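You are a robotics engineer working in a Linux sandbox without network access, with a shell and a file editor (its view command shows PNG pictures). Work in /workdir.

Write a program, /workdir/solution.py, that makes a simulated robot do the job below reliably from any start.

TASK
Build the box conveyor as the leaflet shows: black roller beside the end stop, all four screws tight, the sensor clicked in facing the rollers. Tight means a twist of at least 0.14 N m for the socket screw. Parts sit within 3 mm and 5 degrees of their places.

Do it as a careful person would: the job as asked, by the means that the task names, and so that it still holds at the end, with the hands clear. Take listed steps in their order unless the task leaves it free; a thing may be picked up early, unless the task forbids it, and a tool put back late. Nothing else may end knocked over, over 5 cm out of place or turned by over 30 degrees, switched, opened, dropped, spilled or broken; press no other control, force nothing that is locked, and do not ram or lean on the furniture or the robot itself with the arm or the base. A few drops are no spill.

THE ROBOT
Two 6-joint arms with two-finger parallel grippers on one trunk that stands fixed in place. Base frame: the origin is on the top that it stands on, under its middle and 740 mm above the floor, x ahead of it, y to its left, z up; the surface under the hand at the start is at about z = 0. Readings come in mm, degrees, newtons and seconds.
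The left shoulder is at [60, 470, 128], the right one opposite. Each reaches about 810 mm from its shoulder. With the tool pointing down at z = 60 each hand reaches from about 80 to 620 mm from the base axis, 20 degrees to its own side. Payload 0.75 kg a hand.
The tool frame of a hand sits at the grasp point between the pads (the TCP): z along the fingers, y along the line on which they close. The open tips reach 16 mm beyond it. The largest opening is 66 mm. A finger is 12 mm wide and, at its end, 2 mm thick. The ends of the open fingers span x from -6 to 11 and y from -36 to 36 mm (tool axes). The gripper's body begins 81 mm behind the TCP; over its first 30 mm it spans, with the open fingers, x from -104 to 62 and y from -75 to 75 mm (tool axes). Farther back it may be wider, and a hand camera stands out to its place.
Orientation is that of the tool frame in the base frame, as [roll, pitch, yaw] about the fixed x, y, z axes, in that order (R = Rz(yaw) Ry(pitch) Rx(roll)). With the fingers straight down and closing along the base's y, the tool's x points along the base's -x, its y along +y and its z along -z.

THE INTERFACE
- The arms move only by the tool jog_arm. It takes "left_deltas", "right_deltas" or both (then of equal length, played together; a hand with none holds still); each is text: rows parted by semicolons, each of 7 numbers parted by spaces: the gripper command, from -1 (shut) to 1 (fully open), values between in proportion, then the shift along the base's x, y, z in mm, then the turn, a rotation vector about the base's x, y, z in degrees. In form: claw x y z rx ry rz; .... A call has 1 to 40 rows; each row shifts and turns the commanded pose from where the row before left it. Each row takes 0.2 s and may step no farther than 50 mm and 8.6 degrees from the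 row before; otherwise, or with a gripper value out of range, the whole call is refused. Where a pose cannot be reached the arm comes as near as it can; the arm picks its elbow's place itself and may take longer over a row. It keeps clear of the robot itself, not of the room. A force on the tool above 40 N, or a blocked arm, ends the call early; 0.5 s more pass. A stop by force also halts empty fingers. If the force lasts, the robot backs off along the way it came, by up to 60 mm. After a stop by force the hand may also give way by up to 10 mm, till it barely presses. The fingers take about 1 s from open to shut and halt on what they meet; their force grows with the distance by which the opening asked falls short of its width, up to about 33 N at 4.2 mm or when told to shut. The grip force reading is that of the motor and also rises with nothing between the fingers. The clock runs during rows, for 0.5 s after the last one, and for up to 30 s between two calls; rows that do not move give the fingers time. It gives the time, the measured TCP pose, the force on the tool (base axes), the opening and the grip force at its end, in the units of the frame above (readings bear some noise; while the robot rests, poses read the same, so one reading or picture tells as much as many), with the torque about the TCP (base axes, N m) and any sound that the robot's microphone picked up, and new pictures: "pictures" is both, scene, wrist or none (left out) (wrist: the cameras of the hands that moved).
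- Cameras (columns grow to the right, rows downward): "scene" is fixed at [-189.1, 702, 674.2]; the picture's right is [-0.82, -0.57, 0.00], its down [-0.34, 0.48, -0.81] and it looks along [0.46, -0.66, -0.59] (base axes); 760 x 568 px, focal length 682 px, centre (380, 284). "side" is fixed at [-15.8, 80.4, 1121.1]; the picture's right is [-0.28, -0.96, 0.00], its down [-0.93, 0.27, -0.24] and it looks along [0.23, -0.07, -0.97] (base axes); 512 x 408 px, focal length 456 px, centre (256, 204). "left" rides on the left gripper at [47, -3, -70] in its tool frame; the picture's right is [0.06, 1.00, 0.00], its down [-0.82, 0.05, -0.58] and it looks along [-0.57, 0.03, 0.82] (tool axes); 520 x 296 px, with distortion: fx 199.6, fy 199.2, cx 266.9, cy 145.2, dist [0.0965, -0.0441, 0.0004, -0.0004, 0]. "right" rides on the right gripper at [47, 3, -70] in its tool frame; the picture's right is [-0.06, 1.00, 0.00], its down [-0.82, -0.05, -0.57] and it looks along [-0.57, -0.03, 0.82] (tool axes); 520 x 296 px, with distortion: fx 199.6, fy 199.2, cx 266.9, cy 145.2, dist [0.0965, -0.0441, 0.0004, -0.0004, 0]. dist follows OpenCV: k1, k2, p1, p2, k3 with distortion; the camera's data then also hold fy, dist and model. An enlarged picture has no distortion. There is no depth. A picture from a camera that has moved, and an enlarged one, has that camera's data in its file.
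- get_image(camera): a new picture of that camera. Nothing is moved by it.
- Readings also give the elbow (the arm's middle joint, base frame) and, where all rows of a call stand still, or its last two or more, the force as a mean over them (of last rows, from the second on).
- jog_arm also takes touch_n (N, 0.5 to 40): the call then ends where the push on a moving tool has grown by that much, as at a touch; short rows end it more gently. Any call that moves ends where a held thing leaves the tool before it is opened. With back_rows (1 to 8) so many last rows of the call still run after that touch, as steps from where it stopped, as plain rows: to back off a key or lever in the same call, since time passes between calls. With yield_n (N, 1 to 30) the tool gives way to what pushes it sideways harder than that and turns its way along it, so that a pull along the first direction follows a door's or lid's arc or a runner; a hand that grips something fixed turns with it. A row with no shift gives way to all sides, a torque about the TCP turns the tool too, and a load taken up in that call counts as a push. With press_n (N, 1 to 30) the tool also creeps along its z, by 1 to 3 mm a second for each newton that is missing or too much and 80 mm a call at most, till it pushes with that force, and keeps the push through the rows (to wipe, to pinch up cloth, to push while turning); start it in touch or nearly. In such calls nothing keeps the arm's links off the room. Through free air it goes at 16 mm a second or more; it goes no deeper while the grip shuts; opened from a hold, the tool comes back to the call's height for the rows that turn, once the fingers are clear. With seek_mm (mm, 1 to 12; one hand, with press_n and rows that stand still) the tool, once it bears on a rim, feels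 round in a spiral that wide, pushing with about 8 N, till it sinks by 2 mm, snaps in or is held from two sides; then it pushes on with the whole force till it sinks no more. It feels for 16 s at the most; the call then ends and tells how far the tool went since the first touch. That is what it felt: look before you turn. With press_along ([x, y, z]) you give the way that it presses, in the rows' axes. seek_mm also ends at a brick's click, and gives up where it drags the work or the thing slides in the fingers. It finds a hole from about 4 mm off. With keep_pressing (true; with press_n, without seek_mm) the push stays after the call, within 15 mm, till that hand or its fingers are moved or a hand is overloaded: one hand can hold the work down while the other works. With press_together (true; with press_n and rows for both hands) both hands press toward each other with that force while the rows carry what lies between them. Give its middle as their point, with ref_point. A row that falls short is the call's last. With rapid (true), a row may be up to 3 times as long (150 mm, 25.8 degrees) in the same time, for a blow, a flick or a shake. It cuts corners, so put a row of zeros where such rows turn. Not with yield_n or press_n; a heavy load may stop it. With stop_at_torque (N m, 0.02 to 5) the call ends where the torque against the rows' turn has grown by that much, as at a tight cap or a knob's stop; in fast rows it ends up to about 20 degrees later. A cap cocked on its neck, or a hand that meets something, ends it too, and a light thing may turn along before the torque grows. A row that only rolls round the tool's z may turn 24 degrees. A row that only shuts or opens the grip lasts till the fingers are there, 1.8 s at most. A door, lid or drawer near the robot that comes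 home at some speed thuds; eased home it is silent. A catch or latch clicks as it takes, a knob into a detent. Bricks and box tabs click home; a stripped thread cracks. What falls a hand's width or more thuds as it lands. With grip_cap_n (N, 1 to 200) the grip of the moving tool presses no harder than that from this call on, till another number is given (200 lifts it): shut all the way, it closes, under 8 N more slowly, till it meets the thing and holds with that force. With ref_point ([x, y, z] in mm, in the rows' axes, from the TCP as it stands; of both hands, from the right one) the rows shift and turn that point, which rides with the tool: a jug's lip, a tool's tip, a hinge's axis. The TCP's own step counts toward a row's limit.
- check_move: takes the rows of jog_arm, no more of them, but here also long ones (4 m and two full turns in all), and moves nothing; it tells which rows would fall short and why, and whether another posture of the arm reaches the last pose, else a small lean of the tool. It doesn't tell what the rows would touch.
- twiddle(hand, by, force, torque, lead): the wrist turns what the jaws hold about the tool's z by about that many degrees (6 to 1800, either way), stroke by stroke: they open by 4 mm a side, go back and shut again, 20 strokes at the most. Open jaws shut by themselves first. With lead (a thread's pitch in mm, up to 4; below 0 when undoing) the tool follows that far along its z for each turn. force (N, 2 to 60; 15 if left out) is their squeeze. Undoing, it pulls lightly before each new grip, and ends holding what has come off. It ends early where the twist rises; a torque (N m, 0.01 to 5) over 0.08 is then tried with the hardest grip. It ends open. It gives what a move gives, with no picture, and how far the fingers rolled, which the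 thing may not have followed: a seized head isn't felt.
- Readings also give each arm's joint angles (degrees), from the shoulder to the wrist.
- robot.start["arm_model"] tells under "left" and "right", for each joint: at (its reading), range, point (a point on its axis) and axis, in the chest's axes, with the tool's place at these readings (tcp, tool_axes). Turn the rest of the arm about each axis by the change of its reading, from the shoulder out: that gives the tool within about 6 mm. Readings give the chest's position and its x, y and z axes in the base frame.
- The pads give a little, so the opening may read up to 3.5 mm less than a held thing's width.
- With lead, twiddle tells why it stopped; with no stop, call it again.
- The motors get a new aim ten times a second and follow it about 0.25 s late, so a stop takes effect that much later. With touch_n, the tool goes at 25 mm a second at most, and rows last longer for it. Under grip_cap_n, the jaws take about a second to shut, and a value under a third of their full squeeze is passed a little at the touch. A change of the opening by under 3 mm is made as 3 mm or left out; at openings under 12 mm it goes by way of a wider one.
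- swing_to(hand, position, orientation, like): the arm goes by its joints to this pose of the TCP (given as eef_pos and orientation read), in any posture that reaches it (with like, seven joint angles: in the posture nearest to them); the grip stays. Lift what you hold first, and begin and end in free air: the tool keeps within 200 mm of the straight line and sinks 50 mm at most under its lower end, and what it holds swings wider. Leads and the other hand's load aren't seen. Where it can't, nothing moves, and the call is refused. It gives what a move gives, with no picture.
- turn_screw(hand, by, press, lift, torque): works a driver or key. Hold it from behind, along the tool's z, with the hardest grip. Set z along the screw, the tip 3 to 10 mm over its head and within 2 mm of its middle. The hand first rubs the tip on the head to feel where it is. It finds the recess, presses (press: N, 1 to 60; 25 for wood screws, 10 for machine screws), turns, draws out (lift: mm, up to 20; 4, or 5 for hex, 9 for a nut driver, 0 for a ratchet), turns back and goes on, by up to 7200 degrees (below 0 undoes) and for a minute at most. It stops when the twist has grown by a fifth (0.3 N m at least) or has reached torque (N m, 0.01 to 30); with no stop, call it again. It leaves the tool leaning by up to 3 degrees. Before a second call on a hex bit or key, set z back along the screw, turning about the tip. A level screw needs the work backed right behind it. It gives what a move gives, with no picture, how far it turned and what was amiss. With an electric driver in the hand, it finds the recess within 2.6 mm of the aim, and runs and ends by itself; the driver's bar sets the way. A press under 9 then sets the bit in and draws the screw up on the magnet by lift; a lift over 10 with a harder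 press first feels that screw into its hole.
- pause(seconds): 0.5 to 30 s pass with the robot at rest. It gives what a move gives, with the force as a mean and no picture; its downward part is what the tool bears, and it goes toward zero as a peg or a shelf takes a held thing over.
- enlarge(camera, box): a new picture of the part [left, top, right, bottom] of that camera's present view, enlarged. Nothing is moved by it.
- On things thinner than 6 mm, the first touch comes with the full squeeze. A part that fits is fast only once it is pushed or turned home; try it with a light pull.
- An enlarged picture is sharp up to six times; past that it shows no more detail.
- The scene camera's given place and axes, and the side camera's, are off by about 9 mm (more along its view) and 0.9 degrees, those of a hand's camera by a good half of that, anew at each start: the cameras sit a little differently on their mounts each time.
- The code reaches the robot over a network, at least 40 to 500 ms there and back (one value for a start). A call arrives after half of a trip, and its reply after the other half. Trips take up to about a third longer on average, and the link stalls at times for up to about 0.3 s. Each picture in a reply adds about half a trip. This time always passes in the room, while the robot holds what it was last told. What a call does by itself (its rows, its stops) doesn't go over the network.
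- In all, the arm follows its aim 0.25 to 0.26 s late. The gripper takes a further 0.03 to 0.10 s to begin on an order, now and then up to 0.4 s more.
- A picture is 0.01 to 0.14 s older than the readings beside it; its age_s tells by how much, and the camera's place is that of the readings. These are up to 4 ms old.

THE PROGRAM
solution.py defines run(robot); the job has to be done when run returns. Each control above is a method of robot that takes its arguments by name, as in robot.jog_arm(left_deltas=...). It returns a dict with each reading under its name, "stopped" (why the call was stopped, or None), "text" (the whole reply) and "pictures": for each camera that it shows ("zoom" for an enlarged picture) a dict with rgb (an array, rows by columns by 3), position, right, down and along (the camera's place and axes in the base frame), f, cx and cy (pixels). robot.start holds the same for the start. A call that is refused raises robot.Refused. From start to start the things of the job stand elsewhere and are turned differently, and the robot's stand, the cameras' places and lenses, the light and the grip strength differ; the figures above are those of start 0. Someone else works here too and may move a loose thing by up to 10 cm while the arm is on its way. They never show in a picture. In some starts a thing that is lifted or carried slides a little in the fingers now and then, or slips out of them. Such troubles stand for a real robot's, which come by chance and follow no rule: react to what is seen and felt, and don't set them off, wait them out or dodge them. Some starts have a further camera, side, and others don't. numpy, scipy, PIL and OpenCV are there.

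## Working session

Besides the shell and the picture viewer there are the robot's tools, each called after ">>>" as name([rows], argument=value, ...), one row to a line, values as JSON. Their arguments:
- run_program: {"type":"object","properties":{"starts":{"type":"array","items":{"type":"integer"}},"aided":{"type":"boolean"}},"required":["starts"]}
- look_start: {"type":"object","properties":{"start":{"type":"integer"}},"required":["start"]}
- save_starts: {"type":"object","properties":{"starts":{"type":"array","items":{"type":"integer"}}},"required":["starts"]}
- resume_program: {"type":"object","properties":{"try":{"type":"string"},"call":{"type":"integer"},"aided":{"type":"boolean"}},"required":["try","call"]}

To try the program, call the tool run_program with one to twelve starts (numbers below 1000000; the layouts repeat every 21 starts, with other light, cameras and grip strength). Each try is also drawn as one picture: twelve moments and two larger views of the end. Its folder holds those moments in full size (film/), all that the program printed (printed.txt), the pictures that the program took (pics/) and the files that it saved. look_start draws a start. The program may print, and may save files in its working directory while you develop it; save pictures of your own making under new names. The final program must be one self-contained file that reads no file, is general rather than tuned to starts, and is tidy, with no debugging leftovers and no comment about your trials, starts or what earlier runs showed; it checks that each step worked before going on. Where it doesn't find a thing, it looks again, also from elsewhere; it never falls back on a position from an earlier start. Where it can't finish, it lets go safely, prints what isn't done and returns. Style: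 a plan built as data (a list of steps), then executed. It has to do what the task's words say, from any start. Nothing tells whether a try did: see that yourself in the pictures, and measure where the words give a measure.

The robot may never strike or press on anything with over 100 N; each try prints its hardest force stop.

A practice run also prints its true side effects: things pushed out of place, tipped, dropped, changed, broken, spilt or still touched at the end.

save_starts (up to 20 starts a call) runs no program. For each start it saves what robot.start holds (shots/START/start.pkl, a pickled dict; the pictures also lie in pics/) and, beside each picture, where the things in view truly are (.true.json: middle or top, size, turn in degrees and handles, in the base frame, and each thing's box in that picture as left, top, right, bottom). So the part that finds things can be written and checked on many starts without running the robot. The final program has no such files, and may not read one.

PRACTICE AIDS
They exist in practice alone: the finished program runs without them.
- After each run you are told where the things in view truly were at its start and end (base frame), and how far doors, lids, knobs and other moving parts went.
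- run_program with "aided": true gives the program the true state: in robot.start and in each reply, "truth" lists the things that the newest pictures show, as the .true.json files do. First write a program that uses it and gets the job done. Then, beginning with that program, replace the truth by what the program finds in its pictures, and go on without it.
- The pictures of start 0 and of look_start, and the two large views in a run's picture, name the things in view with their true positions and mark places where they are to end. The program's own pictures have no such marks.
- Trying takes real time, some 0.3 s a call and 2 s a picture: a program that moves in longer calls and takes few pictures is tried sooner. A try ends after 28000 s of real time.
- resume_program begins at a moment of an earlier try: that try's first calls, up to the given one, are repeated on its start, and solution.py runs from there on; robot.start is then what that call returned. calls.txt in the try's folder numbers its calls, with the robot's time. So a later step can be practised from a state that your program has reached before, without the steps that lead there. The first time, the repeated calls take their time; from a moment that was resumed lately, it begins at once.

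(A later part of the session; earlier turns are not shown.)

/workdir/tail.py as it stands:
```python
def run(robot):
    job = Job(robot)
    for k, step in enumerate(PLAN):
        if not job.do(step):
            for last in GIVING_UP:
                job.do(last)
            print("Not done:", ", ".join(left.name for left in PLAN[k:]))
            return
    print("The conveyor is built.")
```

View /workdir/v/a.png

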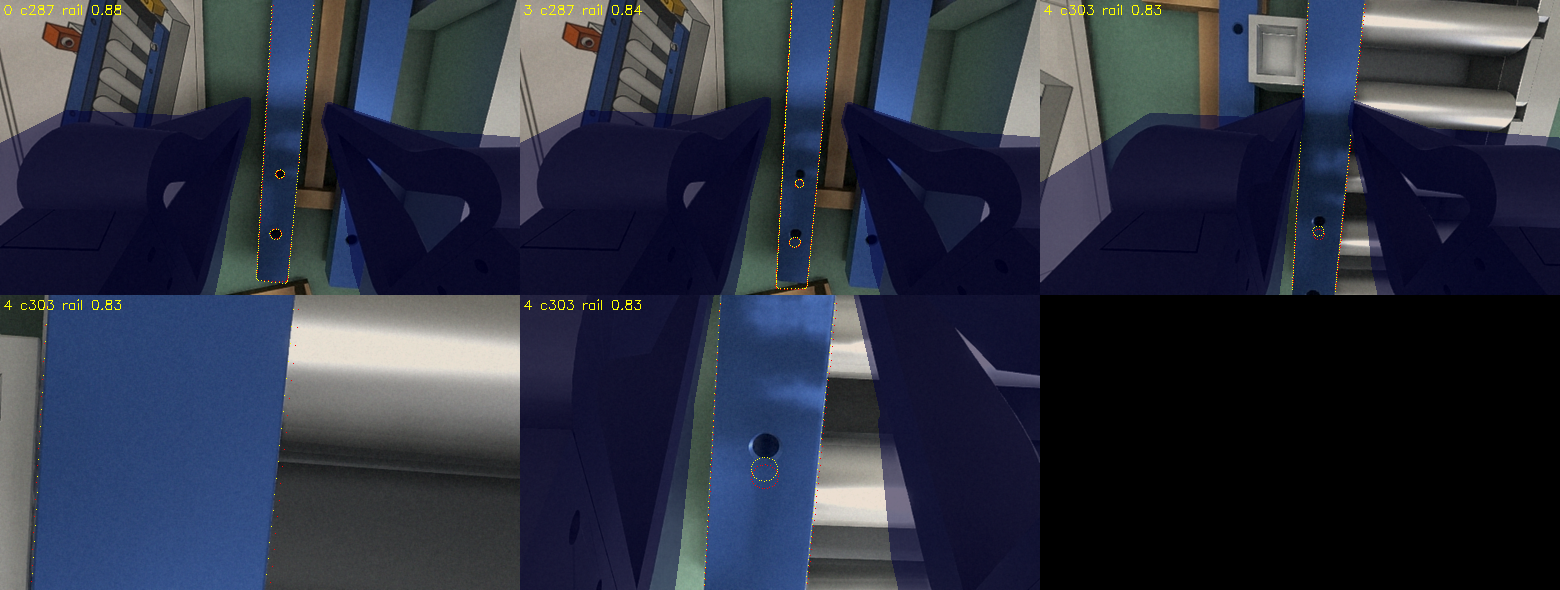

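```bash
cd /workdir; wc -l head.py tail.py src/*.py; cat head.py src/a_geom.py src/b_shape.py src/c_view.py
```

```text
   13 head.py
    9 tail.py
   80 src/a_geom.py
  121 src/b_shape.py
  211 src/c_view.py
   72 src/d_links.py
   89 src/e_belief.py
  175 src/f_parts.py
   98 src/g_eye.py
  166 src/h_arm.py
  267 src/i_world.py
  183 src/j_plan.py
  470 src/k_job.py
 1954 total
"""Builds the box conveyor: finds the parts with the hand cameras, then works through PLAN and checks every step."""
import re
from itertools import product

import cv2
import numpy as np
from scipy.linalg import block_diag
from scipy.spatial.transform import Rotation

RAD = np.pi / 180
X, Y, Z = np.eye(3)


# ---------------------------------------------------------------- poses


def rot(vector):
    """Rotation matrix of a rotation vector in degrees."""
    return cv2.Rodrigues(np.radians(np.asarray(vector, float)))[0]


def rotvec(matrix):
    return Rotation.from_matrix(matrix).as_rotvec(degrees=True)


def pose(place=(0, 0, 0), axes=None):
    T = np.eye(4)
    T[:3, 3] = place
    if axes is not None:
        T[:3, :3] = axes
    return T


def shift(x=0.0, y=0.0, z=0.0):
    return pose((x, y, z))


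def turn(x=0.0, y=0.0, z=0.0):
    return pose(axes=rot((x, y, z)))


def inv(T):
    return pose(-T[:3, :3].T @ T[:3, 3], T[:3, :3].T)


def apply(T, points):
    return np.asarray(points, float) @ T[:3, :3].T + T[:3, 3]


def unit(v):
    return np.asarray(v, float) / (np.linalg.norm(v, axis=-1, keepdims=True) + 1e-12)


def twist(d):
    """The pose of a small step: three shifts in mm, three turns in degrees."""
    return pose(d[:3], rot(d[3:]))


def untwist(T):
    return np.r_[T[:3, 3], rotvec(T[:3, :3])]


def gap_to(T, goal):
    """Shift and turn, in base axes, that take pose T to the goal."""
    return np.r_[goal[:3, 3] - T[:3, 3], rotvec(goal[:3, :3] @ T[:3, :3].T)]


def moved(T, d):
    return pose(T[:3, 3] + d[:3], rot(d[3:]) @ T[:3, :3])


def raised(T, dz):
    return shift(z=dz) @ T


def adjoint(T):
    """Carries a step given in T's own axes over to the axes that T is given in."""
    A = np.zeros((6, 6))
    A[:3, :3] = A[3:, 3:] = T[:3, :3]
    A[:3, 3:] = np.cross(T[:3, 3], T[:3, :3].T).T * RAD
    return A


def heading(v):
    return float(np.degrees(np.arctan2(v[1], v[0])))


def wrap(angle, period=360.0):
    return (angle + period / 2) % period - period / 2


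def spread(*sigmas):
    return np.diag(np.square(np.asarray(sigmas, float)))
# ---------------------------------------------------------------- shapes


def rectangle(xs, ys):
    (x0, x1), (y0, y1) = sorted(xs), sorted(ys)
    return [(x0, y0), (x1, y0), (x1, y1), (x0, y1)]


class Shape:
    """Convex solids, the edges that they may show in a picture, and by how many mm their outline may seem to swell."""

    def __init__(self, fuzz=0.12):
        self.solids, self.rows, self.fuzz = [], [], fuzz

    def edge(self, a, b, normal_1, normal_2, crease=True, weight=1.0):
        self.rows.append(np.r_[a, b, normal_1, normal_2, float(crease), weight])

    def ring(self, centre, radius, normal=(0, 0, 1), weight=1.0, sides=16):
        """The rim of a hole in a face."""
        n = unit(normal)
        a = unit(np.cross(n, (0.6, 0.8, 0.0) if abs(n[2]) > 0.5 else (0, 0, 1)))
        angles = np.arange(sides + 1) * 2 * np.pi / sides
        rim = centre + radius * 1.013 * (np.outer(np.cos(angles), a) + np.outer(np.sin(angles), np.cross(n, a)))
        for p, q in zip(rim, rim[1:]):
            self.edge(p, q, n, n, weight=weight)
        return self

    def prism(self, outline, low, high, T=np.eye(4), weight=1.0, creases=True, upper=None):
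        """A convex outline (anticlockwise) drawn out along z; it may taper to an upper outline."""
        foot, top = (apply(T, np.c_[o, np.full(len(o), z)]) for o, z in ((outline, low), (outline if upper is None else upper, high)))
        normals, up = unit(np.cross(np.roll(foot, -1, 0) - foot, top - foot)), T[:3, 2]
        planes = np.vstack([np.c_[normals, -(normals * foot).sum(1)], np.r_[up, -up @ top[0]], np.r_[-up, up @ foot[0]]])
        self.solids.append((planes, np.vstack([foot, top])))
        for i in range(len(foot) if weight else 0):
            j = (i + 1) % len(foot)
            self.edge(foot[i], top[i], normals[i - 1], normals[i], creases and normals[i - 1] @ normals[i] < 0.5, weight)
            self.edge(top[i], top[j], up, normals[i], creases, weight)
            self.edge(foot[i], foot[j], -up, normals[i], creases, weight)
        return self

    def box(self, xs, ys, zs, corner=0.0, **how):
        (x0, x1), (y0, y1), c = sorted(xs), sorted(ys), corner
        outline = rectangle(xs, ys)
        if c:
            centres = [(x0 + c, y0 + c), (x1 - c, y0 + c), (x1 - c, y1 - c), (x0 + c, y1 - c)]
            outline = [(x + c * np.cos(a), y + c * np.sin(a)) for k, (x, y) in enumerate(centres)
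                       for a in np.radians(180 + 90 * k + np.array([0, 30, 60, 90]))]
        return self.prism(outline, *zs, **how)

    def cylinder(self, radius, low, high, sides=24, **how):
        angles = np.arange(sides) * 2 * np.pi / sides
        radius = radius * 2 / (1 + np.cos(np.pi / sides))
        return self.prism(radius * np.c_[np.cos(angles), np.sin(angles)], low, high, **how)

    def join(self, other, T, edges=True):
        """Takes in another shape at a pose."""
        self.solids += other.placed(T)
        for row in other.rows if edges else ():
            self.rows.append(np.r_[apply(T, row[:6].reshape(2, 3)).ravel(), (row[6:12].reshape(2, 3) @ T[:3, :3].T).ravel(), row[12:]])
        return self

    def placed(self, T):
        """The solids (planes and corners) at a pose."""
        back = inv(T)
        return [(planes @ back, apply(T, corners)) for planes, corners in self.solids]

    def outline(self, view, T, spacing):
        """Points on the edges that face the camera: places, directions, weights, outward normals."""
        rows = np.array(self.rows)
        eye = apply(inv(T), view.T[:3, 3])
        sight = unit(eye - (rows[:, 0:3] + rows[:, 3:6]) / 2)
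        first, second = (sight * rows[:, 6:9]).sum(1) > 0, (sight * rows[:, 9:12]).sum(1) > 0
        keep = (first != second) | (first & second & (rows[:, 12] > 0))
        rows, rim = rows[keep], (first != second)[keep]
        a, b = rows[:, 0:3], rows[:, 3:6]
        length = np.linalg.norm(b - a, axis=1)
        along = unit(b - a)
        nearest = a + along * np.clip(((eye - a) * along).sum(1), 0, length)[:, None]
        pixels = length * view.f / np.maximum(np.linalg.norm(nearest - eye, axis=1), 30)
        counts = np.clip(np.ceil(pixels / spacing), 1, 200).astype(int)
        index = np.repeat(np.arange(len(rows)), counts)
        part = (np.arange(len(index)) - np.repeat(np.cumsum(counts) - counts, counts) + 0.5) / counts[index]
        points = a[index] + (b - a)[index] * part[:, None]
        steps = ((b - a) / counts[:, None])[index]
        outward = (rows[:, 6:9] + rows[:, 9:12]) * rim[:, None]
        return points, steps, rows[index, 13], outward[index]


def hidden(eye, points, solids, slack=1.0):
    """Which of the points lie behind one of the solids, seen from the eye."""
    rays = points - eye
    length = np.linalg.norm(rays, axis=1)
    result = np.zeros(len(points), bool)
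    for planes, corners in solids:
        middle = corners.mean(0)
        radius = np.linalg.norm(corners - middle, axis=1).max()
        towards = middle - eye
        reach = rays @ towards / length
        near = np.flatnonzero(~result & (towards @ towards - reach ** 2 < radius ** 2) & (reach - radius < length))
        if not len(near):
            continue
        start = planes[:, :3] @ eye + planes[:, 3] + 0.12
        rate = rays[near] @ planes[:, :3].T
        cross = -start / np.where(np.abs(rate) < 1e-9, 1e-9, rate)
        enter = np.where(rate < 0, cross, 0.0).max(1)
        leave = np.where(rate >= 0, cross, 1.0).min(1)
        result[near] = (enter < leave) & (enter < 1 - slack / length[near])
    return result


def clearances(centres, radii, solids, far=20.0):
    """For each set of balls, how far it stays from each of the solids (at most far)."""
    result = np.full((len(centres), len(solids)), far)
    radii = np.broadcast_to(radii, centres.shape[:2])
    low, high = (centres - radii[..., None] - far).min(1), (centres + radii[..., None] + far).max(1)
    for k, (planes, corners) in enumerate(solids):
        near = ((high > corners.min(0)) & (low < corners.max(0))).all(1)
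        if near.any():
            distance = (centres[near] @ planes[:, :3].T + planes[:, 3]).max(2) - radii[near]
            result[near, k] = np.minimum(distance.min(1), far)
    return result
# ---------------------------------------------------------------- pictures


def disc(radius):
    return cv2.getStructuringElement(cv2.MORPH_ELLIPSE, (2 * int(radius) + 1,) * 2)


def camera_pose(picture):
    axes = np.c_[picture["right"], picture["down"], picture["along"]]
    return pose(picture["position"], Rotation.from_matrix(axes).as_matrix())


class View:
    """A picture without distortion, and the pose of its camera."""

    def __init__(self, picture, T=None, gains=1.0):
        self.rgb = (picture["rgb"] * gains).astype(np.float32)
        self.f = float(picture["f"])
        self.centre = np.array([picture["cx"], picture["cy"]], float) - 0.5
        self.size = np.array(self.rgb.shape[1::-1])
        self.T = camera_pose(picture) if T is None else T
        self.blind = np.zeros(self.rgb.shape[:2], bool)
        self.layers = {}

    def project(self, points):
        p = apply(inv(self.T), points)
        return self.centre + self.f * p[..., :2] / np.maximum(p[..., 2:], 1.0)

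    def rays(self, pixels):
        flat = (np.asarray(pixels, float) - self.centre) / self.f
        return np.concatenate([flat, np.ones(flat.shape[:-1] + (1,))], -1) @ self.T[:3, :3].T

    def on_level(self, pixels, z):
        rays = self.rays(pixels)
        return self.T[:3, 3] + rays * ((z - self.T[2, 3]) / np.minimum(rays[..., 2:], -1e-3))

    def shows(self, pixels, margin=0, covered=False):
        inside = ((pixels >= margin) & (pixels <= self.size - 1 - margin)).all(-1)
        column, row = np.moveaxis(np.clip(np.round(pixels), 0, self.size - 1).astype(int), -1, 0)
        return inside & ~(self.blind | covered)[row, column]

    def silhouette(self, solids, grow=0):
        mask = np.zeros(self.blind.shape, np.uint8)
        back = inv(self.T)
        for _, corners in solids:
            depth = apply(back, corners)[:, 2]
            ahead, behind = corners[depth > 8], corners[depth <= 8]
            part = (depth[depth > 8, None] - 8) / (depth[depth > 8, None] - depth[depth <= 8])
            cut = ahead[:, None] + part[..., None] * (behind - ahead[:, None])
            if len(ahead):
                pixels = np.round(self.project(np.vstack([ahead, cut.reshape(-1, 3)])) * 4).astype(np.int32)
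                cv2.fillConvexPoly(mask, cv2.convexHull(pixels), 1, shift=2)
        return cv2.dilate(mask, disc(grow)) > 0

    def layer(self, name):
        if name not in self.layers:
            self.layers[name] = LAYERS[name](self).astype(np.float32)
        return self.layers[name]

    def sample(self, name, pixels):
        p = pixels.astype(np.float32)
        return cv2.remap(self.layer(name), p[..., 0], p[..., 1], cv2.INTER_LINEAR, borderMode=cv2.BORDER_REPLICATE)


def plain_layer(view):
    """Brightness and two colour differences, scaled so that a clear edge is a step of about one."""
    r, g, b = np.moveaxis(np.sqrt(cv2.GaussianBlur(view.rgb, (0, 0), 0.6) + 8), -1, 0)
    return np.dstack([(r + g + b) / 3, 1.2 * (r - g), 0.9 * (b - (r + g) / 2)]) / 1.5


def dark_layer(view):
    return -np.sqrt(np.minimum(cv2.GaussianBlur(view.rgb.mean(2), (0, 0), 0.7), 100) + 4) / 1.1


def hues_layer(view):
    return cv2.cvtColor(cv2.GaussianBlur(view.rgb, (0, 0), 0.8) + 6, cv2.COLOR_RGB2HSV)


def ramp(values, low, high):
    return np.clip((values - low) / (high - low), 0, 1)


def tint(hue, width, paleness):
    """A layer that is 1 where the picture has this hue."""
    def layer(view):
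        h, s, _ = np.moveaxis(view.layer("hues"), -1, 0)
        return ramp(np.abs(wrap(h - hue)), 1.3 * width, 0.7 * width) * ramp(s, 0.7 * paleness, 1.3 * paleness)
    return layer


def grey_layer(view):
    _, s, v = np.moveaxis(view.layer("hues"), -1, 0)
    return ramp(s, 0.3, 0.16) * (1 - view.layer("table")) * ramp(v, 45, 65)


def black_layer(view):
    v = view.layer("hues")[..., 2]
    return np.maximum(ramp(v, 45, 30), ramp(v, 100, 75) * (1 - view.layer("table")) * (1 - view.layer("wood")) * (1 - view.layer("blue")))


def closed(values, radius):
    return cv2.morphologyEx(values, cv2.MORPH_CLOSE, np.ones((2 * int(radius) + 1,) * 2, np.uint8))


def speck_layer(view):
    """What is nearly black, a glint on that, or a small gap in wood."""
    v, dull = view.layer("hues")[..., 2], 1 - view.layer("table")
    wood, black = view.layer("wood") * ramp(v, 60, 90), ramp(v, 68, 34)
    gaps = np.maximum(closed(wood, view.f / 20) - wood, closed(black, view.f / 60))
    return np.maximum(black, gaps * dull * ramp(v, 190, 150))


LAYERS = {"plain": plain_layer, "dark": dark_layer, "hues": hues_layer, "grey": grey_layer, "black": black_layer, "speck": speck_layer,
          "table": tint(145, 45, 0.11), "blue": tint(220, 25, 0.3), "yellow": tint(47, 9, 0.5), "wood": tint(30, 14, 0.3),
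          "orange": tint(20, 9, 0.5)}
TABLE_COLOUR = np.array([89.0, 115.0, 99.0])


def white_balance(pictures):
    """Gains that give the table top its proper green."""
    rgb = np.vstack([cv2.blur(p["rgb"], (3, 3)).reshape(-1, 3) for p in pictures]).astype(float)
    r, g, b = rgb.T
    green = (g > 1.12 * r + 3) & (g > 0.98 * b) & (g > 35)
    return TABLE_COLOUR / np.median(rgb[green], 0) if green.sum() > 500 else np.ones(3)


class Marks:
    """The steps in a picture that lie across the edges of a shape, near where these are expected."""

    def __init__(self, view, shape, T, reach, blockers, layer, spacing=4.0):
        self.view = view
        points, steps, weights, outward = shape.outline(view, T, spacing)
        world = apply(T, points)
        pixels = view.project(world)
        keep = view.shows(pixels, 3) & (apply(inv(view.T), world)[:, 2] > 15)
        keep[keep] = ~hidden(view.T[:3, 3], world[keep], shape.placed(T) + list(blockers))
        self.points, world, pixels = points[keep], world[keep], pixels[keep]
        along = view.project(world + steps[keep] @ T[:3, :3].T) - pixels
        self.weights = weights[keep] * np.minimum(np.linalg.norm(along, axis=1) / spacing, 1.0)
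        along = unit(along)
        self.normals = np.c_[along[:, 1], -along[:, 0]]
        side = ((view.project(world + 0.1 * outward[keep] @ T[:3, :3].T) - pixels) * self.normals).sum(1)
        self.normals[side < 0] *= -1
        self.pixels, self.rim = pixels, np.abs(side) > 1e-9
        self.offsets = self.strengths = np.zeros((len(pixels), 1))
        if len(pixels):
            self.search(along, reach, layer)

    def search(self, along, reach, layer):
        steps = np.arange(-reach - 2, reach + 3)
        line = self.pixels[:, None] + steps[:, None] * self.normals[:, None]
        values = sum(self.view.sample(layer, line + k * along[:, None]) for k in (-1.3, 0, 1.3)) / 3
        slope = values[:, :-2] - values[:, 2:]
        if slope.ndim == 3:
            slope = np.linalg.norm(slope, axis=2)
        else:
            slope = np.where(self.rim[:, None], np.maximum(slope, 0), np.abs(slope))
        left, middle, right = slope[:, :-2], slope[:, 1:-1], slope[:, 2:]
        peak = (middle > left) & (middle >= right) & self.view.shows(line[:, 2:-2], 1)
        offsets = steps[2:-2] + 0.5 * (left - right) / np.minimum(left - 2 * middle + right, -1e-6) * peak
        strengths = peak * middle ** 2 / (middle ** 2 + 0.4 ** 2)
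        best = np.argsort(-strengths, axis=1)[:, :5]
        self.offsets, self.strengths = np.take_along_axis(offsets, best, 1), np.take_along_axis(strengths, best, 1)

    def misses(self, T):
        """How far each step lies from its edge, and how that edge moves with the pose and with a swelling of the outline."""
        C = inv(self.view.T) @ T
        p = apply(C, self.points)
        z = np.maximum(p[:, 2:], 1.0)
        pixels = self.view.centre + self.view.f * p[:, :2] / z
        pull = (np.c_[self.normals, -(self.normals * p[:, :2]).sum(1) / z[:, 0]] * self.view.f / z) @ C[:3, :3]
        now = ((pixels - self.pixels) * self.normals).sum(1)
        swell = self.rim * self.view.f / z[:, 0]
        return self.offsets - now[:, None], np.c_[pull, np.cross(self.points, pull) * RAD, swell, swell * np.clip(self.points[:, 0] / 50, -1, 1)]


class Fit:
    """The pose of a shape that agrees best with the edges in some pictures and with a guess."""

    def __init__(self, shape, views, guess, cover, blockers=(), layer="plain", widths=(6, 3, 1.5, 0.9), start=None):
        self.T, self.support, self.count = guess if start is None else start, 0.0, 0.0
        prior = np.linalg.inv(cover)
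        self.information = np.zeros((6, 6))
        for width in widths:
            marks = [Marks(v, shape, self.T, int(3 * width + 2), blockers, layer) for v in views]
            self.marks = [m for m in marks if len(m.points)]
            for _ in range(6):
                self.information, pull, self.support, self.count = self.equations(width, shape.fuzz * max(width, 1))
                step = np.linalg.solve(self.information + prior, pull - prior @ untwist(inv(guess) @ self.T))
                self.T = self.T @ twist(step)
                if np.abs(step).max() < 0.01:
                    break
        self.surprise = untwist(inv(guess) @ self.T) @ prior @ untwist(inv(guess) @ self.T)
        self.share, self.score = self.support / max(self.count, 1e-6), self.support - 0.55 * self.count

    def equations(self, width, fuzz):
        information, pull, support, count = np.zeros((6, 6)), np.zeros(6), 0.0, 0.0
        for marks in self.marks:
            miss, J = marks.misses(self.T)
            belief = marks.strengths * np.exp(-0.5 * (miss / width) ** 2)
            total = belief.sum(1)
            weight = marks.weights * total / (total + 0.12)
            mean = (belief * miss).sum(1) / (total + 1e-9)
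            trust = weight / (0.8 + 0.6 * width ** 2)
            A, b = J.T @ (J * trust[:, None]), J.T @ (trust * mean)
            swelling = A[:6, 6:] @ np.linalg.inv(A[6:, 6:] + np.eye(2) / fuzz ** 2)
            information += A[:6, :6] - swelling @ A[6:, :6]
            pull += b[:6] - swelling @ b[6:]
            support += weight.sum()
            count += marks.weights.sum()
        return information, pull, support, count
```

```bash
cd /workdir; cat src/d_links.py src/e_belief.py src/f_parts.py
```

```text
# ---------------------------------------------------------------- the links of an arm

JOINT_AXES = np.array([Z, Y, Y, Z, Y, Z])
JOINT_RANGES = np.array([(-165, 165), (-60, 77), (30, 160), (-125, 125), (14, 120), (-168, 168)], float)


class Links:
    """Kinematics in these joints: swing, lean from upright, elbow bend, forearm roll, wrist bend, tool roll."""

    def __init__(self, model, chest):
        points = np.array(model["point"], float) + chest
        self.shoulder = points[1]
        self.upper, self.fore = np.linalg.norm(points[3] - points[1]), np.linalg.norm(points[5] - points[3])
        self.hand = np.linalg.norm(model["tcp"] + chest - points[5])

    def chain(self, q):
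        """The pose of every joint (it turns about its axis in JOINT_AXES), and of the tool."""
        offsets = [self.shoulder, 0, self.upper * Z, self.fore * Z, 0, 0]
        T, frames = np.eye(4), []
        for offset, axis, angle in zip(offsets, JOINT_AXES, q):
            T = T @ pose(offset, rot(axis * angle))
            frames.append(T)
        return np.array(frames), T @ shift(z=self.hand)

    def levers(self, frames, tool):
        """The axes of the joints, and the lever of a weight at the tool about each of them, in half metres."""
        axes = np.einsum("jab,jb->ja", frames[:, :3, :3], JOINT_AXES)
        return axes, (np.cross(tool[:3, 3] - frames[:, :3, 3], -Z) * axes).sum(1) / 500

    def elbows(self, q):
        return self.shoulder + self.upper * Rotation.from_euler("ZY", q[:, :2], degrees=True).apply(Z)

    def tools(self, q):
        """The tool's poses for many sets of joint angles."""
        forearm = Rotation.from_euler("ZY", np.c_[q[:, 0], q[:, 1] + q[:, 2]], degrees=True)
        T = np.tile(np.eye(4), (len(q), 1, 1))
        T[:, :3, :3] = (forearm * Rotation.from_euler("ZYZ", q[:, 3:], degrees=True)).as_matrix()
        T[:, :3, 3] = self.elbows(q) + self.fore * forearm.apply(Z) + self.hand * T[:, :3, 2]
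        return T

    def joints(self, T):
        """Joint angles for one tool pose or many; the elbow is straight where a pose is too far."""
        x, y, z = np.moveaxis(T[..., :3, 3] - self.hand * T[..., :3, 2] - self.shoulder, -1, 0)
        swing, span = np.arctan2(y, x), np.sqrt(x * x + y * y + z * z)
        bend = np.arccos(np.clip((span ** 2 - self.upper ** 2 - self.fore ** 2) / (2 * self.upper * self.fore), -1, 1))
        lean = np.arctan2(np.hypot(x, y), z) - np.arctan2(self.fore * np.sin(bend), self.upper + self.fore * np.cos(bend))
        c, s, cp, sp = np.cos(swing), np.sin(swing), np.cos(lean + bend), np.sin(lean + bend)
        forearm = np.stack([np.stack(row, -1) for row in ((c * cp, s * cp, -sp), (-s, c, 0 * c), (c * sp, s * sp, cp))], -2)
        W = forearm @ T[..., :3, :3]
        wrist = [np.arctan2(W[..., 1, 2], W[..., 0, 2]), np.arccos(np.clip(W[..., 2, 2], -1, 1)), np.arctan2(W[..., 2, 1], -W[..., 2, 0])]
        return np.degrees(np.stack([swing, lean, bend] + wrist, -1))

    def drawn_in(self, T, share):
        """The pose at the same height, within reach, and by that share nearer to an easy distance from the shoulder."""
        wrist = T[:3, 3] - self.hand * T[:3, 2] - self.shoulder
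        out = np.hypot(*wrist[:2])
        wanted = min(out + share * (330 - out), np.sqrt(max(575 ** 2 - wrist[2] ** 2, 200 ** 2)))
        return shift(*wrist[:2] * (wanted / out - 1)) @ T


def hand_balls(gap):
    """Balls (centre and radius, tool axes) that stand for the gripper; on the fingers they are mere points."""
    balls = [(x, 0, z, r) for x, z, r in ((50, -78, 12), (50, -96, 17), (28, -94, 18), (-45, -108, 27), (-75, -110, 28),
                                          (-100, -114, 30), (0, -135, 46), (0, -175, 46), (0, -215, 46))]
    balls += [(-8, y, -96, 25) for y in (-42, -21, 0, 21, 42)]
    for side in (1, -1):
        balls += [(x, side * (gap / 2 + y), z, 0) for x in (-27, -13, 1, 15, 29) for y in (3.5, 25) for z in (-46, -62, -78)]
        balls += [(-5, side * (gap / 2 + 26), -95, 19)]
        for up in (0, 2.5, 5, 8, 12, 16, 21, 26, 32, 39, 47):
            balls += [(x, side * (gap / 2 + y), 16 - up, 0) for x in np.linspace(-3.2 - 0.285 * up, 8 + 0.225 * up, 3)
                      for y in (0.065 * up, 2 + 0.36 * up)]
    return np.array(balls, float)
# ---------------------------------------------------------------- what the readings miss


class Belief:
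    """One Kalman filter for the errors of both arms and for the poses of all things."""

    def __init__(self):
        self.members, self.cover = [], np.zeros((0, 0))

    def slots(self, member):
        first = sum(m.size for m in self.members[:self.members.index(member)])
        return slice(first, first + member.size)

    def add(self, member, cover):
        self.drop(member)
        self.members.append(member)
        self.cover = block_diag(self.cover, cover)

    def drop(self, member):
        if member in self.members:
            self.cover = np.delete(np.delete(self.cover, self.slots(member), 0), self.slots(member), 1)
            self.members.remove(member)

    def fade(self, member, keep, noise):
        at = self.slots(member)
        self.cover[at] *= keep[:, None]
        self.cover[:, at] *= keep
        self.cover[at, at] += noise

    def learn(self, H, information, pull):
        """Takes in a measurement of H times the errors, given in information form."""
        soften = np.linalg.inv(4 * np.eye(6) + information @ spread(0.08, 0.08, 0.08, 0.03, 0.03, 0.03))
        information, pull, across = soften @ information, soften @ pull, self.cover @ H.T
        gain = across @ np.linalg.inv(np.eye(6) + information @ H @ across)
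        for member in self.members:
            member.adjust(gain[self.slots(member)] @ pull)
        self.cover -= gain @ information @ across.T
        self.cover = (self.cover + self.cover.T) / 2


class Calibration:
    """The errors of one arm: a step at each joint, sag, and a part that holds only near the present pose."""

    NEARBY = np.array([0.4, 0.4, 0.4, 0.12, 0.12, 0.12])
    size = 46

    def __init__(self, links, belief):
        self.links, self.belief = links, belief
        sigmas = [np.r_[1.5, 1.5, 1.5, 0.5 + 1.8 * axis] for axis in JOINT_AXES]
        belief.add(self, spread(*np.ravel(sigmas), 1, 1, 1, 1, *self.NEARBY))
        self.x, self.last = np.zeros(self.size), np.eye(4)

    def adjust(self, step):
        self.x += step

    def model(self, reading):
        """The true pose of the tool, and how it depends on the errors (in the tool's axes)."""
        frames, tool = self.links.chain(self.links.joints(reading))
        levers = self.links.levers(frames, tool)[1]
        sag = np.r_[0, self.x[36:40] * levers[1:5], 0]
        T, before, bent = np.eye(4), np.eye(4), []
        for j, frame in enumerate(frames):
            T = T @ inv(before) @ frame @ turn(*JOINT_AXES[j] * sag[j]) @ twist(self.x[6 * j:6 * j + 6])
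            before = frame
            bent.append(T)
        T = T @ inv(before) @ reading @ twist(self.x[40:])
        steps = [adjoint(inv(T) @ frame) for frame in bent]
        return T, np.hstack(steps + [steps[j][:, 3:] @ JOINT_AXES[j][:, None] * levers[j] for j in range(1, 5)] + [np.eye(6)])

    def true(self, reading):
        return self.model(reading)[0]

    def reading_for(self, goal):
        reading = goal
        for _ in range(5):
            reading = reading @ inv(self.true(reading)) @ goal
        return reading

    def offsets(self):
        """About how much each joint's true angle exceeds its reading."""
        return (self.x[:36].reshape(6, 6)[:, 3:] * JOINT_AXES).sum(1)

    def travel(self, reading):
        """Forgets the part that holds only near by, as far as the tool has moved on."""
        way = gap_to(self.last, reading)
        keep = np.exp(-np.linalg.norm(way[:3]) / 200 - np.linalg.norm(way[3:]) / 50)
        self.x[40:] *= keep
        self.belief.fade(self, np.r_[np.ones(40), np.full(6, keep)], spread(*np.zeros(40), *self.NEARBY) * (1 - keep ** 2))
        self.last = reading
# ---------------------------------------------------------------- the kit
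# The frame's x runs towards the end stop, its y towards the sensor socket; its origin lies between the four screws.

WALL_TOP, END_WALL_TOP, SOCKET_TOP, FLOOR = 50.0, 39.8, 55.8, 5.8
SLOTS = np.arange(-150.0, 151.0, 50.0)
RAIL_LINE, SCREW_AT, PIN_AT = 68.9, 125.0, 75.0
SOCKET, END_WALL = (25.0, 98.0), 190.1
LENS, ALONG_X = np.array([0, -13.4, 10]), turn(y=90)


def frame_wall(shape, side):
    """One of the two long walls: notches for the axles, pins and screw holes for a rail."""
    inner, back, outer = side * np.array([53.9, 61.85, 82.05])
    first, last, top, low, bevel = -177.8, 199.9, WALL_TOP, WALL_TOP - 14, WALL_TOP - 2
    shape.box((first, last), (inner, outer), (0, low), weight=0).box((first, last), (back, outer), (0, top), weight=0)
    shape.edge((first, outer, top), (last, outer, top), Z, side * Y)
    shape.edge((first, outer, 0), (last, outer, 0), -Z, side * Y, weight=0.2)
    shape.edge((first, inner, FLOOR), (180.2, inner, FLOOR), Z, -side * Y, weight=0.2)
    shape.edge((first, inner, FLOOR), (first, inner, top), -X, -side * Y, weight=0.5)
    for x, normal in ((first, -X), (last, X)):
        shape.edge((x, outer, top), (x, inner, top), Z, normal)
        shape.edge((x, outer, 0), (x, outer, top), normal, side * Y, weight=0.5)
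    for a, b in zip(np.r_[first, SLOTS + 6.2], np.r_[SLOTS - 6.2, last]):
        shape.box((a, b), (inner, back), (0, top), weight=0)
        shape.box((max(a - 1.8, first), min(b + 1.8, last)), (inner, back), (0, bevel), weight=0)
        shape.edge((a, inner, top), (b, inner, top), Z, -side * Y)
    for x in SLOTS:
        for k in (1, -1):
            slope = unit((-k, 0, 1))
            shape.edge((x + k * 6.2, inner, top), (x + k * 6.2, back, top), Z, slope)
            shape.edge((x + k * 4.4, inner, bevel), (x + k * 4.4, back, bevel), slope, -k * X)
            shape.edge((x + k * 4.4, inner, bevel), (x + k * 4.4, inner, low), -side * Y, -k * X)
        shape.edge((x - 4.4, inner, low), (x + 4.4, inner, low), Z, -side * Y)
        shape.edge((x - 6.2, back, top), (x + 6.2, back, top), Z, -side * Y)
    for k in (1, -1):
        shape.ring((k * SCREW_AT, side * RAIL_LINE, top), 4.2).ring((k * SCREW_AT, side * 30, 7.5), 4, weight=0.5)
        shape.cylinder(2.85, top, top + 8.3, 12, T=shift(k * PIN_AT, side * RAIL_LINE), creases=False)


def frame_shape():
    shape = Shape(0.05)
    for side in (1, -1):
        frame_wall(shape, side)
        shape.cylinder(3.75, END_WALL_TOP, END_WALL_TOP + 17, 12, T=shift(END_WALL, side * 30), creases=False)
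        x = END_WALL + side * 9.85
        shape.edge((x, -53.9, END_WALL_TOP), (x, 53.9, END_WALL_TOP), Z, side * X)
    shape.box((180.25, 199.9), (-53.9, 53.9), (0, END_WALL_TOP), weight=0).box((-177.8, 199.9), (-54, 54), (0, FLOOR), weight=0)
    shape.edge((-177.8, -53.9, FLOOR), (-177.8, 53.9, FLOOR), Z, -X, weight=0.5)
    shape.box((-18, 18), (-15.9, 15.9), (WALL_TOP - 14, SOCKET_TOP), T=shift(*SOCKET))
    mouth = np.c_[np.add(rectangle((-12.4, 12.4), (-10.9, 10.9)), SOCKET), np.full(4, SOCKET_TOP)]
    for a, b in zip(mouth, np.roll(mouth, -1, 0)):
        shape.edge(a, b, Z, Z)
    return shape


def frame_kind(seated=()):
    """The frame with the parts of these steps on it."""
    bulk = Shape().box((-178, 200), (54, 82), (0, WALL_TOP)).box((-178, 200), (-54, -82), (0, WALL_TOP))
    bulk.box((180, 200), (-54, 54), (0, END_WALL_TOP)).box((-178, 200), (-54, 54), (0, FLOOR))
    bulk.box((-18, 18), (-16, 16), (WALL_TOP - 14, SOCKET_TOP), T=shift(*SOCKET))
    for k, side in product((1, -1), (1, -1)):
        bulk.box((-3, 3), (-3, 3), (0, WALL_TOP + 8.5), T=shift(k * PIN_AT, side * RAIL_LINE))
    bulk.box((-4, 4), (-34, 34), (0, END_WALL_TOP + 17), T=shift(END_WALL))
    shape = frame_shape()
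    for step in seated:
        bulk.join(step.kind.bulk, step.seat)
        if step.kind.length > 60:
            shape.join(step.kind.shape, step.seat, step.kind not in ROLLERS)
    return Kind("frame", shape, "plain", [], (40, 40, 0.2, 0.05, 0.05, 10), bulk=bulk)


def finger_shape(gap):
    shape = Shape()
    for side in (1, -1):
        base, root, tip = (side * (gap / 2 + np.array(ys)) for ys in ((3.5, 25), (3.4, 18.6), (0.35, 2.0)))
        shape.prism(rectangle((-16, 18.1), root), -31, 16, upper=rectangle((-2.6, 7.5), tip), creases=False)
        shape.prism(rectangle((-27, 29), base), -48, -31, upper=rectangle((-18, 20), root), weight=0)
        shape.box((-27, 29), base, (-80, -48), weight=0)
    return shape


def roller_shape(fuzz):
    shape = Shape(fuzz).cylinder(13.9, -51.6, 51.6, T=ALONG_X, creases=False)
    return shape.cylinder(3.8, 51, 61, 12, T=ALONG_X, weight=2).cylinder(3.8, -61, -51, 12, T=ALONG_X, weight=2)


def bar_shape(length, width, height, holes):
    shape = Shape().box((-length / 2, length / 2), (-width / 2, width / 2), (-height / 2, height / 2), 2.5)
    for (x, radius), k, face in product(holes, (1, -1), (Z, -Z)):
        shape.ring(k * x * X + face * height / 2, radius, face)
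    return shape


def sensor_shape():
    shape = Shape().box((-12, 12), (-10, 10), (-20, 20), 1.5).cylinder(6.7, 10, 12.7, 16, T=shift(z=10) @ turn(x=90), creases=False, weight=2)
    return shape.ring(LENS, 4.3, -Y)


def rest_shape(length):
    shape, ends = Shape(), (-length / 2, length / 2)
    return shape.box(ends, (-68, 68), (0, 6)).box(ends, (54, 64.4), (6, 27), weight=0.5).box(ends, (-54, -64.4), (6, 27), weight=0.5)


class Kind:
    """A kind of thing: its shape, its colour, the poses in which it may lie and how far these may be off."""

    def __init__(self, name, shape, layer, rests, sway, count=1, bulk=None, symmetry=180):
        self.name, self.shape, self.layer, self.rests, self.count = name, shape, layer, rests, count
        self.bulk, self.cover, self.symmetry = bulk or shape, spread(*sway), symmetry
        corners = np.vstack([c for _, c in self.bulk.solids])
        low, high = corners.min(0), corners.max(0)
        self.length, along = (high - low).max(), np.eye(3)[(high - low).argmax()]
        self.radius = np.sort(high - low)[1] / 2
        self.spine = (low + high) / 2 + np.outer(np.linspace(-1, 1, 3 + int(self.length / 20)), along) * (self.length / 2 - 0.6 * self.radius)
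        self.holds, self.turns, self.skews = [], [np.eye(4)], []

    def lowest(self, T):
        return min(corners[:, 2].min() for _, corners in self.shape.placed(T))

    def flat(self, T):
        """The nearest pose in which it lies flat on the table."""
        options = []
        for rest, turned in product(self.rests, self.turns):
            axis = np.cross((T @ turned)[:3, :3] @ rest[2, :3], Z)
            if (T @ turned)[2, :3] @ rest[2, :3] > 0:
                options.append((np.linalg.norm(axis), pose(T[:3, 3], rot(axis / RAD) @ T[:3, :3])))
        level = min(options, key=lambda option: option[0], default=(0, T))[1]
        return raised(level, -self.lowest(level))

    def lookalikes(self, T):
        """The poses that have about the same footprint as this one."""
        if self.name == "sensor":
            flips = [T @ turn(y=over) @ turn(z=roll) for over in (0, 180) for roll in (0, 90, 180, 270)]
            return [T] + [self.flat(each) if abs(self.lowest(T)) < 5 else each for each in flips[1:]]
        angles = {"screw holder": (0, 180), "roller rest": (0, 90), "screw": (0, 180)}.get(self.name, (0,))
        slips = (0, 10, -10) if self.length > 130 else (0,)
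        return [pose(T[:3, 3], rot(angle * Z) @ T[:3, :3]) @ shift(slip) for angle in angles for slip in slips]


FLAT = (6, 6, 1.5, 0.4, 0.4, 3)
LEAFLET = Kind("leaflet", Shape().box((-206, 206), (0, 2), (0, 300), T=turn(x=-28)), "plain", [], (25, 15, 2, 0.5, 0.5, 4),
               bulk=Shape().prism([(0, 0), (170, 0), (170, 270), (143, 270)], -208, 208, T=pose(axes=np.c_[Y, Z, X])))
HOLDER = Kind("screw holder", Shape().box((-98, 98), (-34, 34), (0, 6)).box((-98, 53), (-18, 18), (6, 16), weight=0.5)
              .box((53, 98), (-18, 18), (6, 42), weight=0.5).cylinder(3, 42, 60, 8, T=shift(77.5), weight=0)
              .cylinder(14.3, 60, 126, 12, T=shift(77.5), creases=False, weight=0.5), "wood", [np.eye(4)], FLAT, symmetry=360)
ROLLER_RESTS = tuple(Kind("roller rest", rest_shape(length), "wood", [np.eye(4)], FLAT) for length in (188, 140))
RAIL_REST = Kind("rail rest", Shape().box((-92, 92), (-8.5, 8.5), (0, 4)).box((92, 108), (-46, 46), (0, 12))
                 .box((-108, -92), (-46, 46), (0, 12)), "wood", [np.eye(4)], FLAT)
STEEL_ROLLER = Kind("steel roller", roller_shape(1.0), "grey", [shift(z=19)], (4, 4, 2, 0.01, 3, 4), 6)
BLACK_ROLLER = Kind("black roller", roller_shape(0.25), "black", [shift(z=19)], (4, 4, 3, 0.01, 3, 4))
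RAIL = Kind("rail", bar_shape(340, 26, 14, ((PIN_AT, 3.2), (SCREW_AT, 4.5))), "blue", [shift(z=14)], (8, 6, 6, 6, 2, 3), 2)
END_STOP = Kind("end stop", bar_shape(100, 20, 32, ((30, 4.2),)), "yellow", [shift(z=16)], (6, 6, 3, 3, 3, 6))
SENSOR = Kind("sensor", sensor_shape(), "orange", [shift(z=12.5) @ turn(x=82), shift(z=20), shift(z=10) @ turn(x=-90),
                                                   shift(z=12) @ turn(y=90), shift(z=12) @ turn(y=-90), shift(z=20) @ turn(x=180)],
              (4, 4, 4, 4, 6, 5), bulk=Shape().box((-12, 12), (-13, 13), (-20, 20)))
SCREW = Kind("screw", Shape().cylinder(6.5, 6, 14, 16, creases=False).cylinder(3.85, -13.2, 6, 12, creases=False).ring(14 * Z, 3.75),
             "speck", [shift(z=5.5) @ turn(x=81), shift(z=18)], (4, 3, 3, 8, 12, 0.01), 4, symmetry=360)
LARGE = (RAIL, STEEL_ROLLER, BLACK_ROLLER, END_STOP, SENSOR, HOLDER, RAIL_REST, *ROLLER_RESTS)
ROLLERS = (STEEL_ROLLER, BLACK_ROLLER)
PARTS = (STEEL_ROLLER, BLACK_ROLLER, RAIL, SCREW, END_STOP, SENSOR)


def fitting(kind, above, entry, play, *ends):
    """How a part goes in: the heights over its seat where it is clear of the frame and where it enters,
    how far it may seem off when it is home, and the regions to look at."""
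    kind.above, kind.entry, kind.play = above, entry, play
    kind.ends = [np.array(list(product(*ranges)), float) for ranges in ends]


for roller in ROLLERS:
    fitting(roller, 24, 13.8, 5.0, ((42, 70), (-16, 16), (8, 30)), ((-42, -70), (-16, 16), (8, 30)))
fitting(RAIL, 8.5, 8.3, 3.0, ((60, 135), (-16, 16), (-7, 20)), ((-60, -135), (-16, 16), (-7, 20)))
fitting(SCREW, 14, 14, 3.5, ((-12, 12), (-12, 12), (0, 40)))
fitting(END_STOP, 17, 17, 3.0, ((20, 55), (-14, 14), (-16, 30)), ((-20, -55), (-14, 14), (-16, 30)))
fitting(SENSOR, 9, 8.8, 4.0, ((-18, 18), (-16, 16), (-5, 36)))
```

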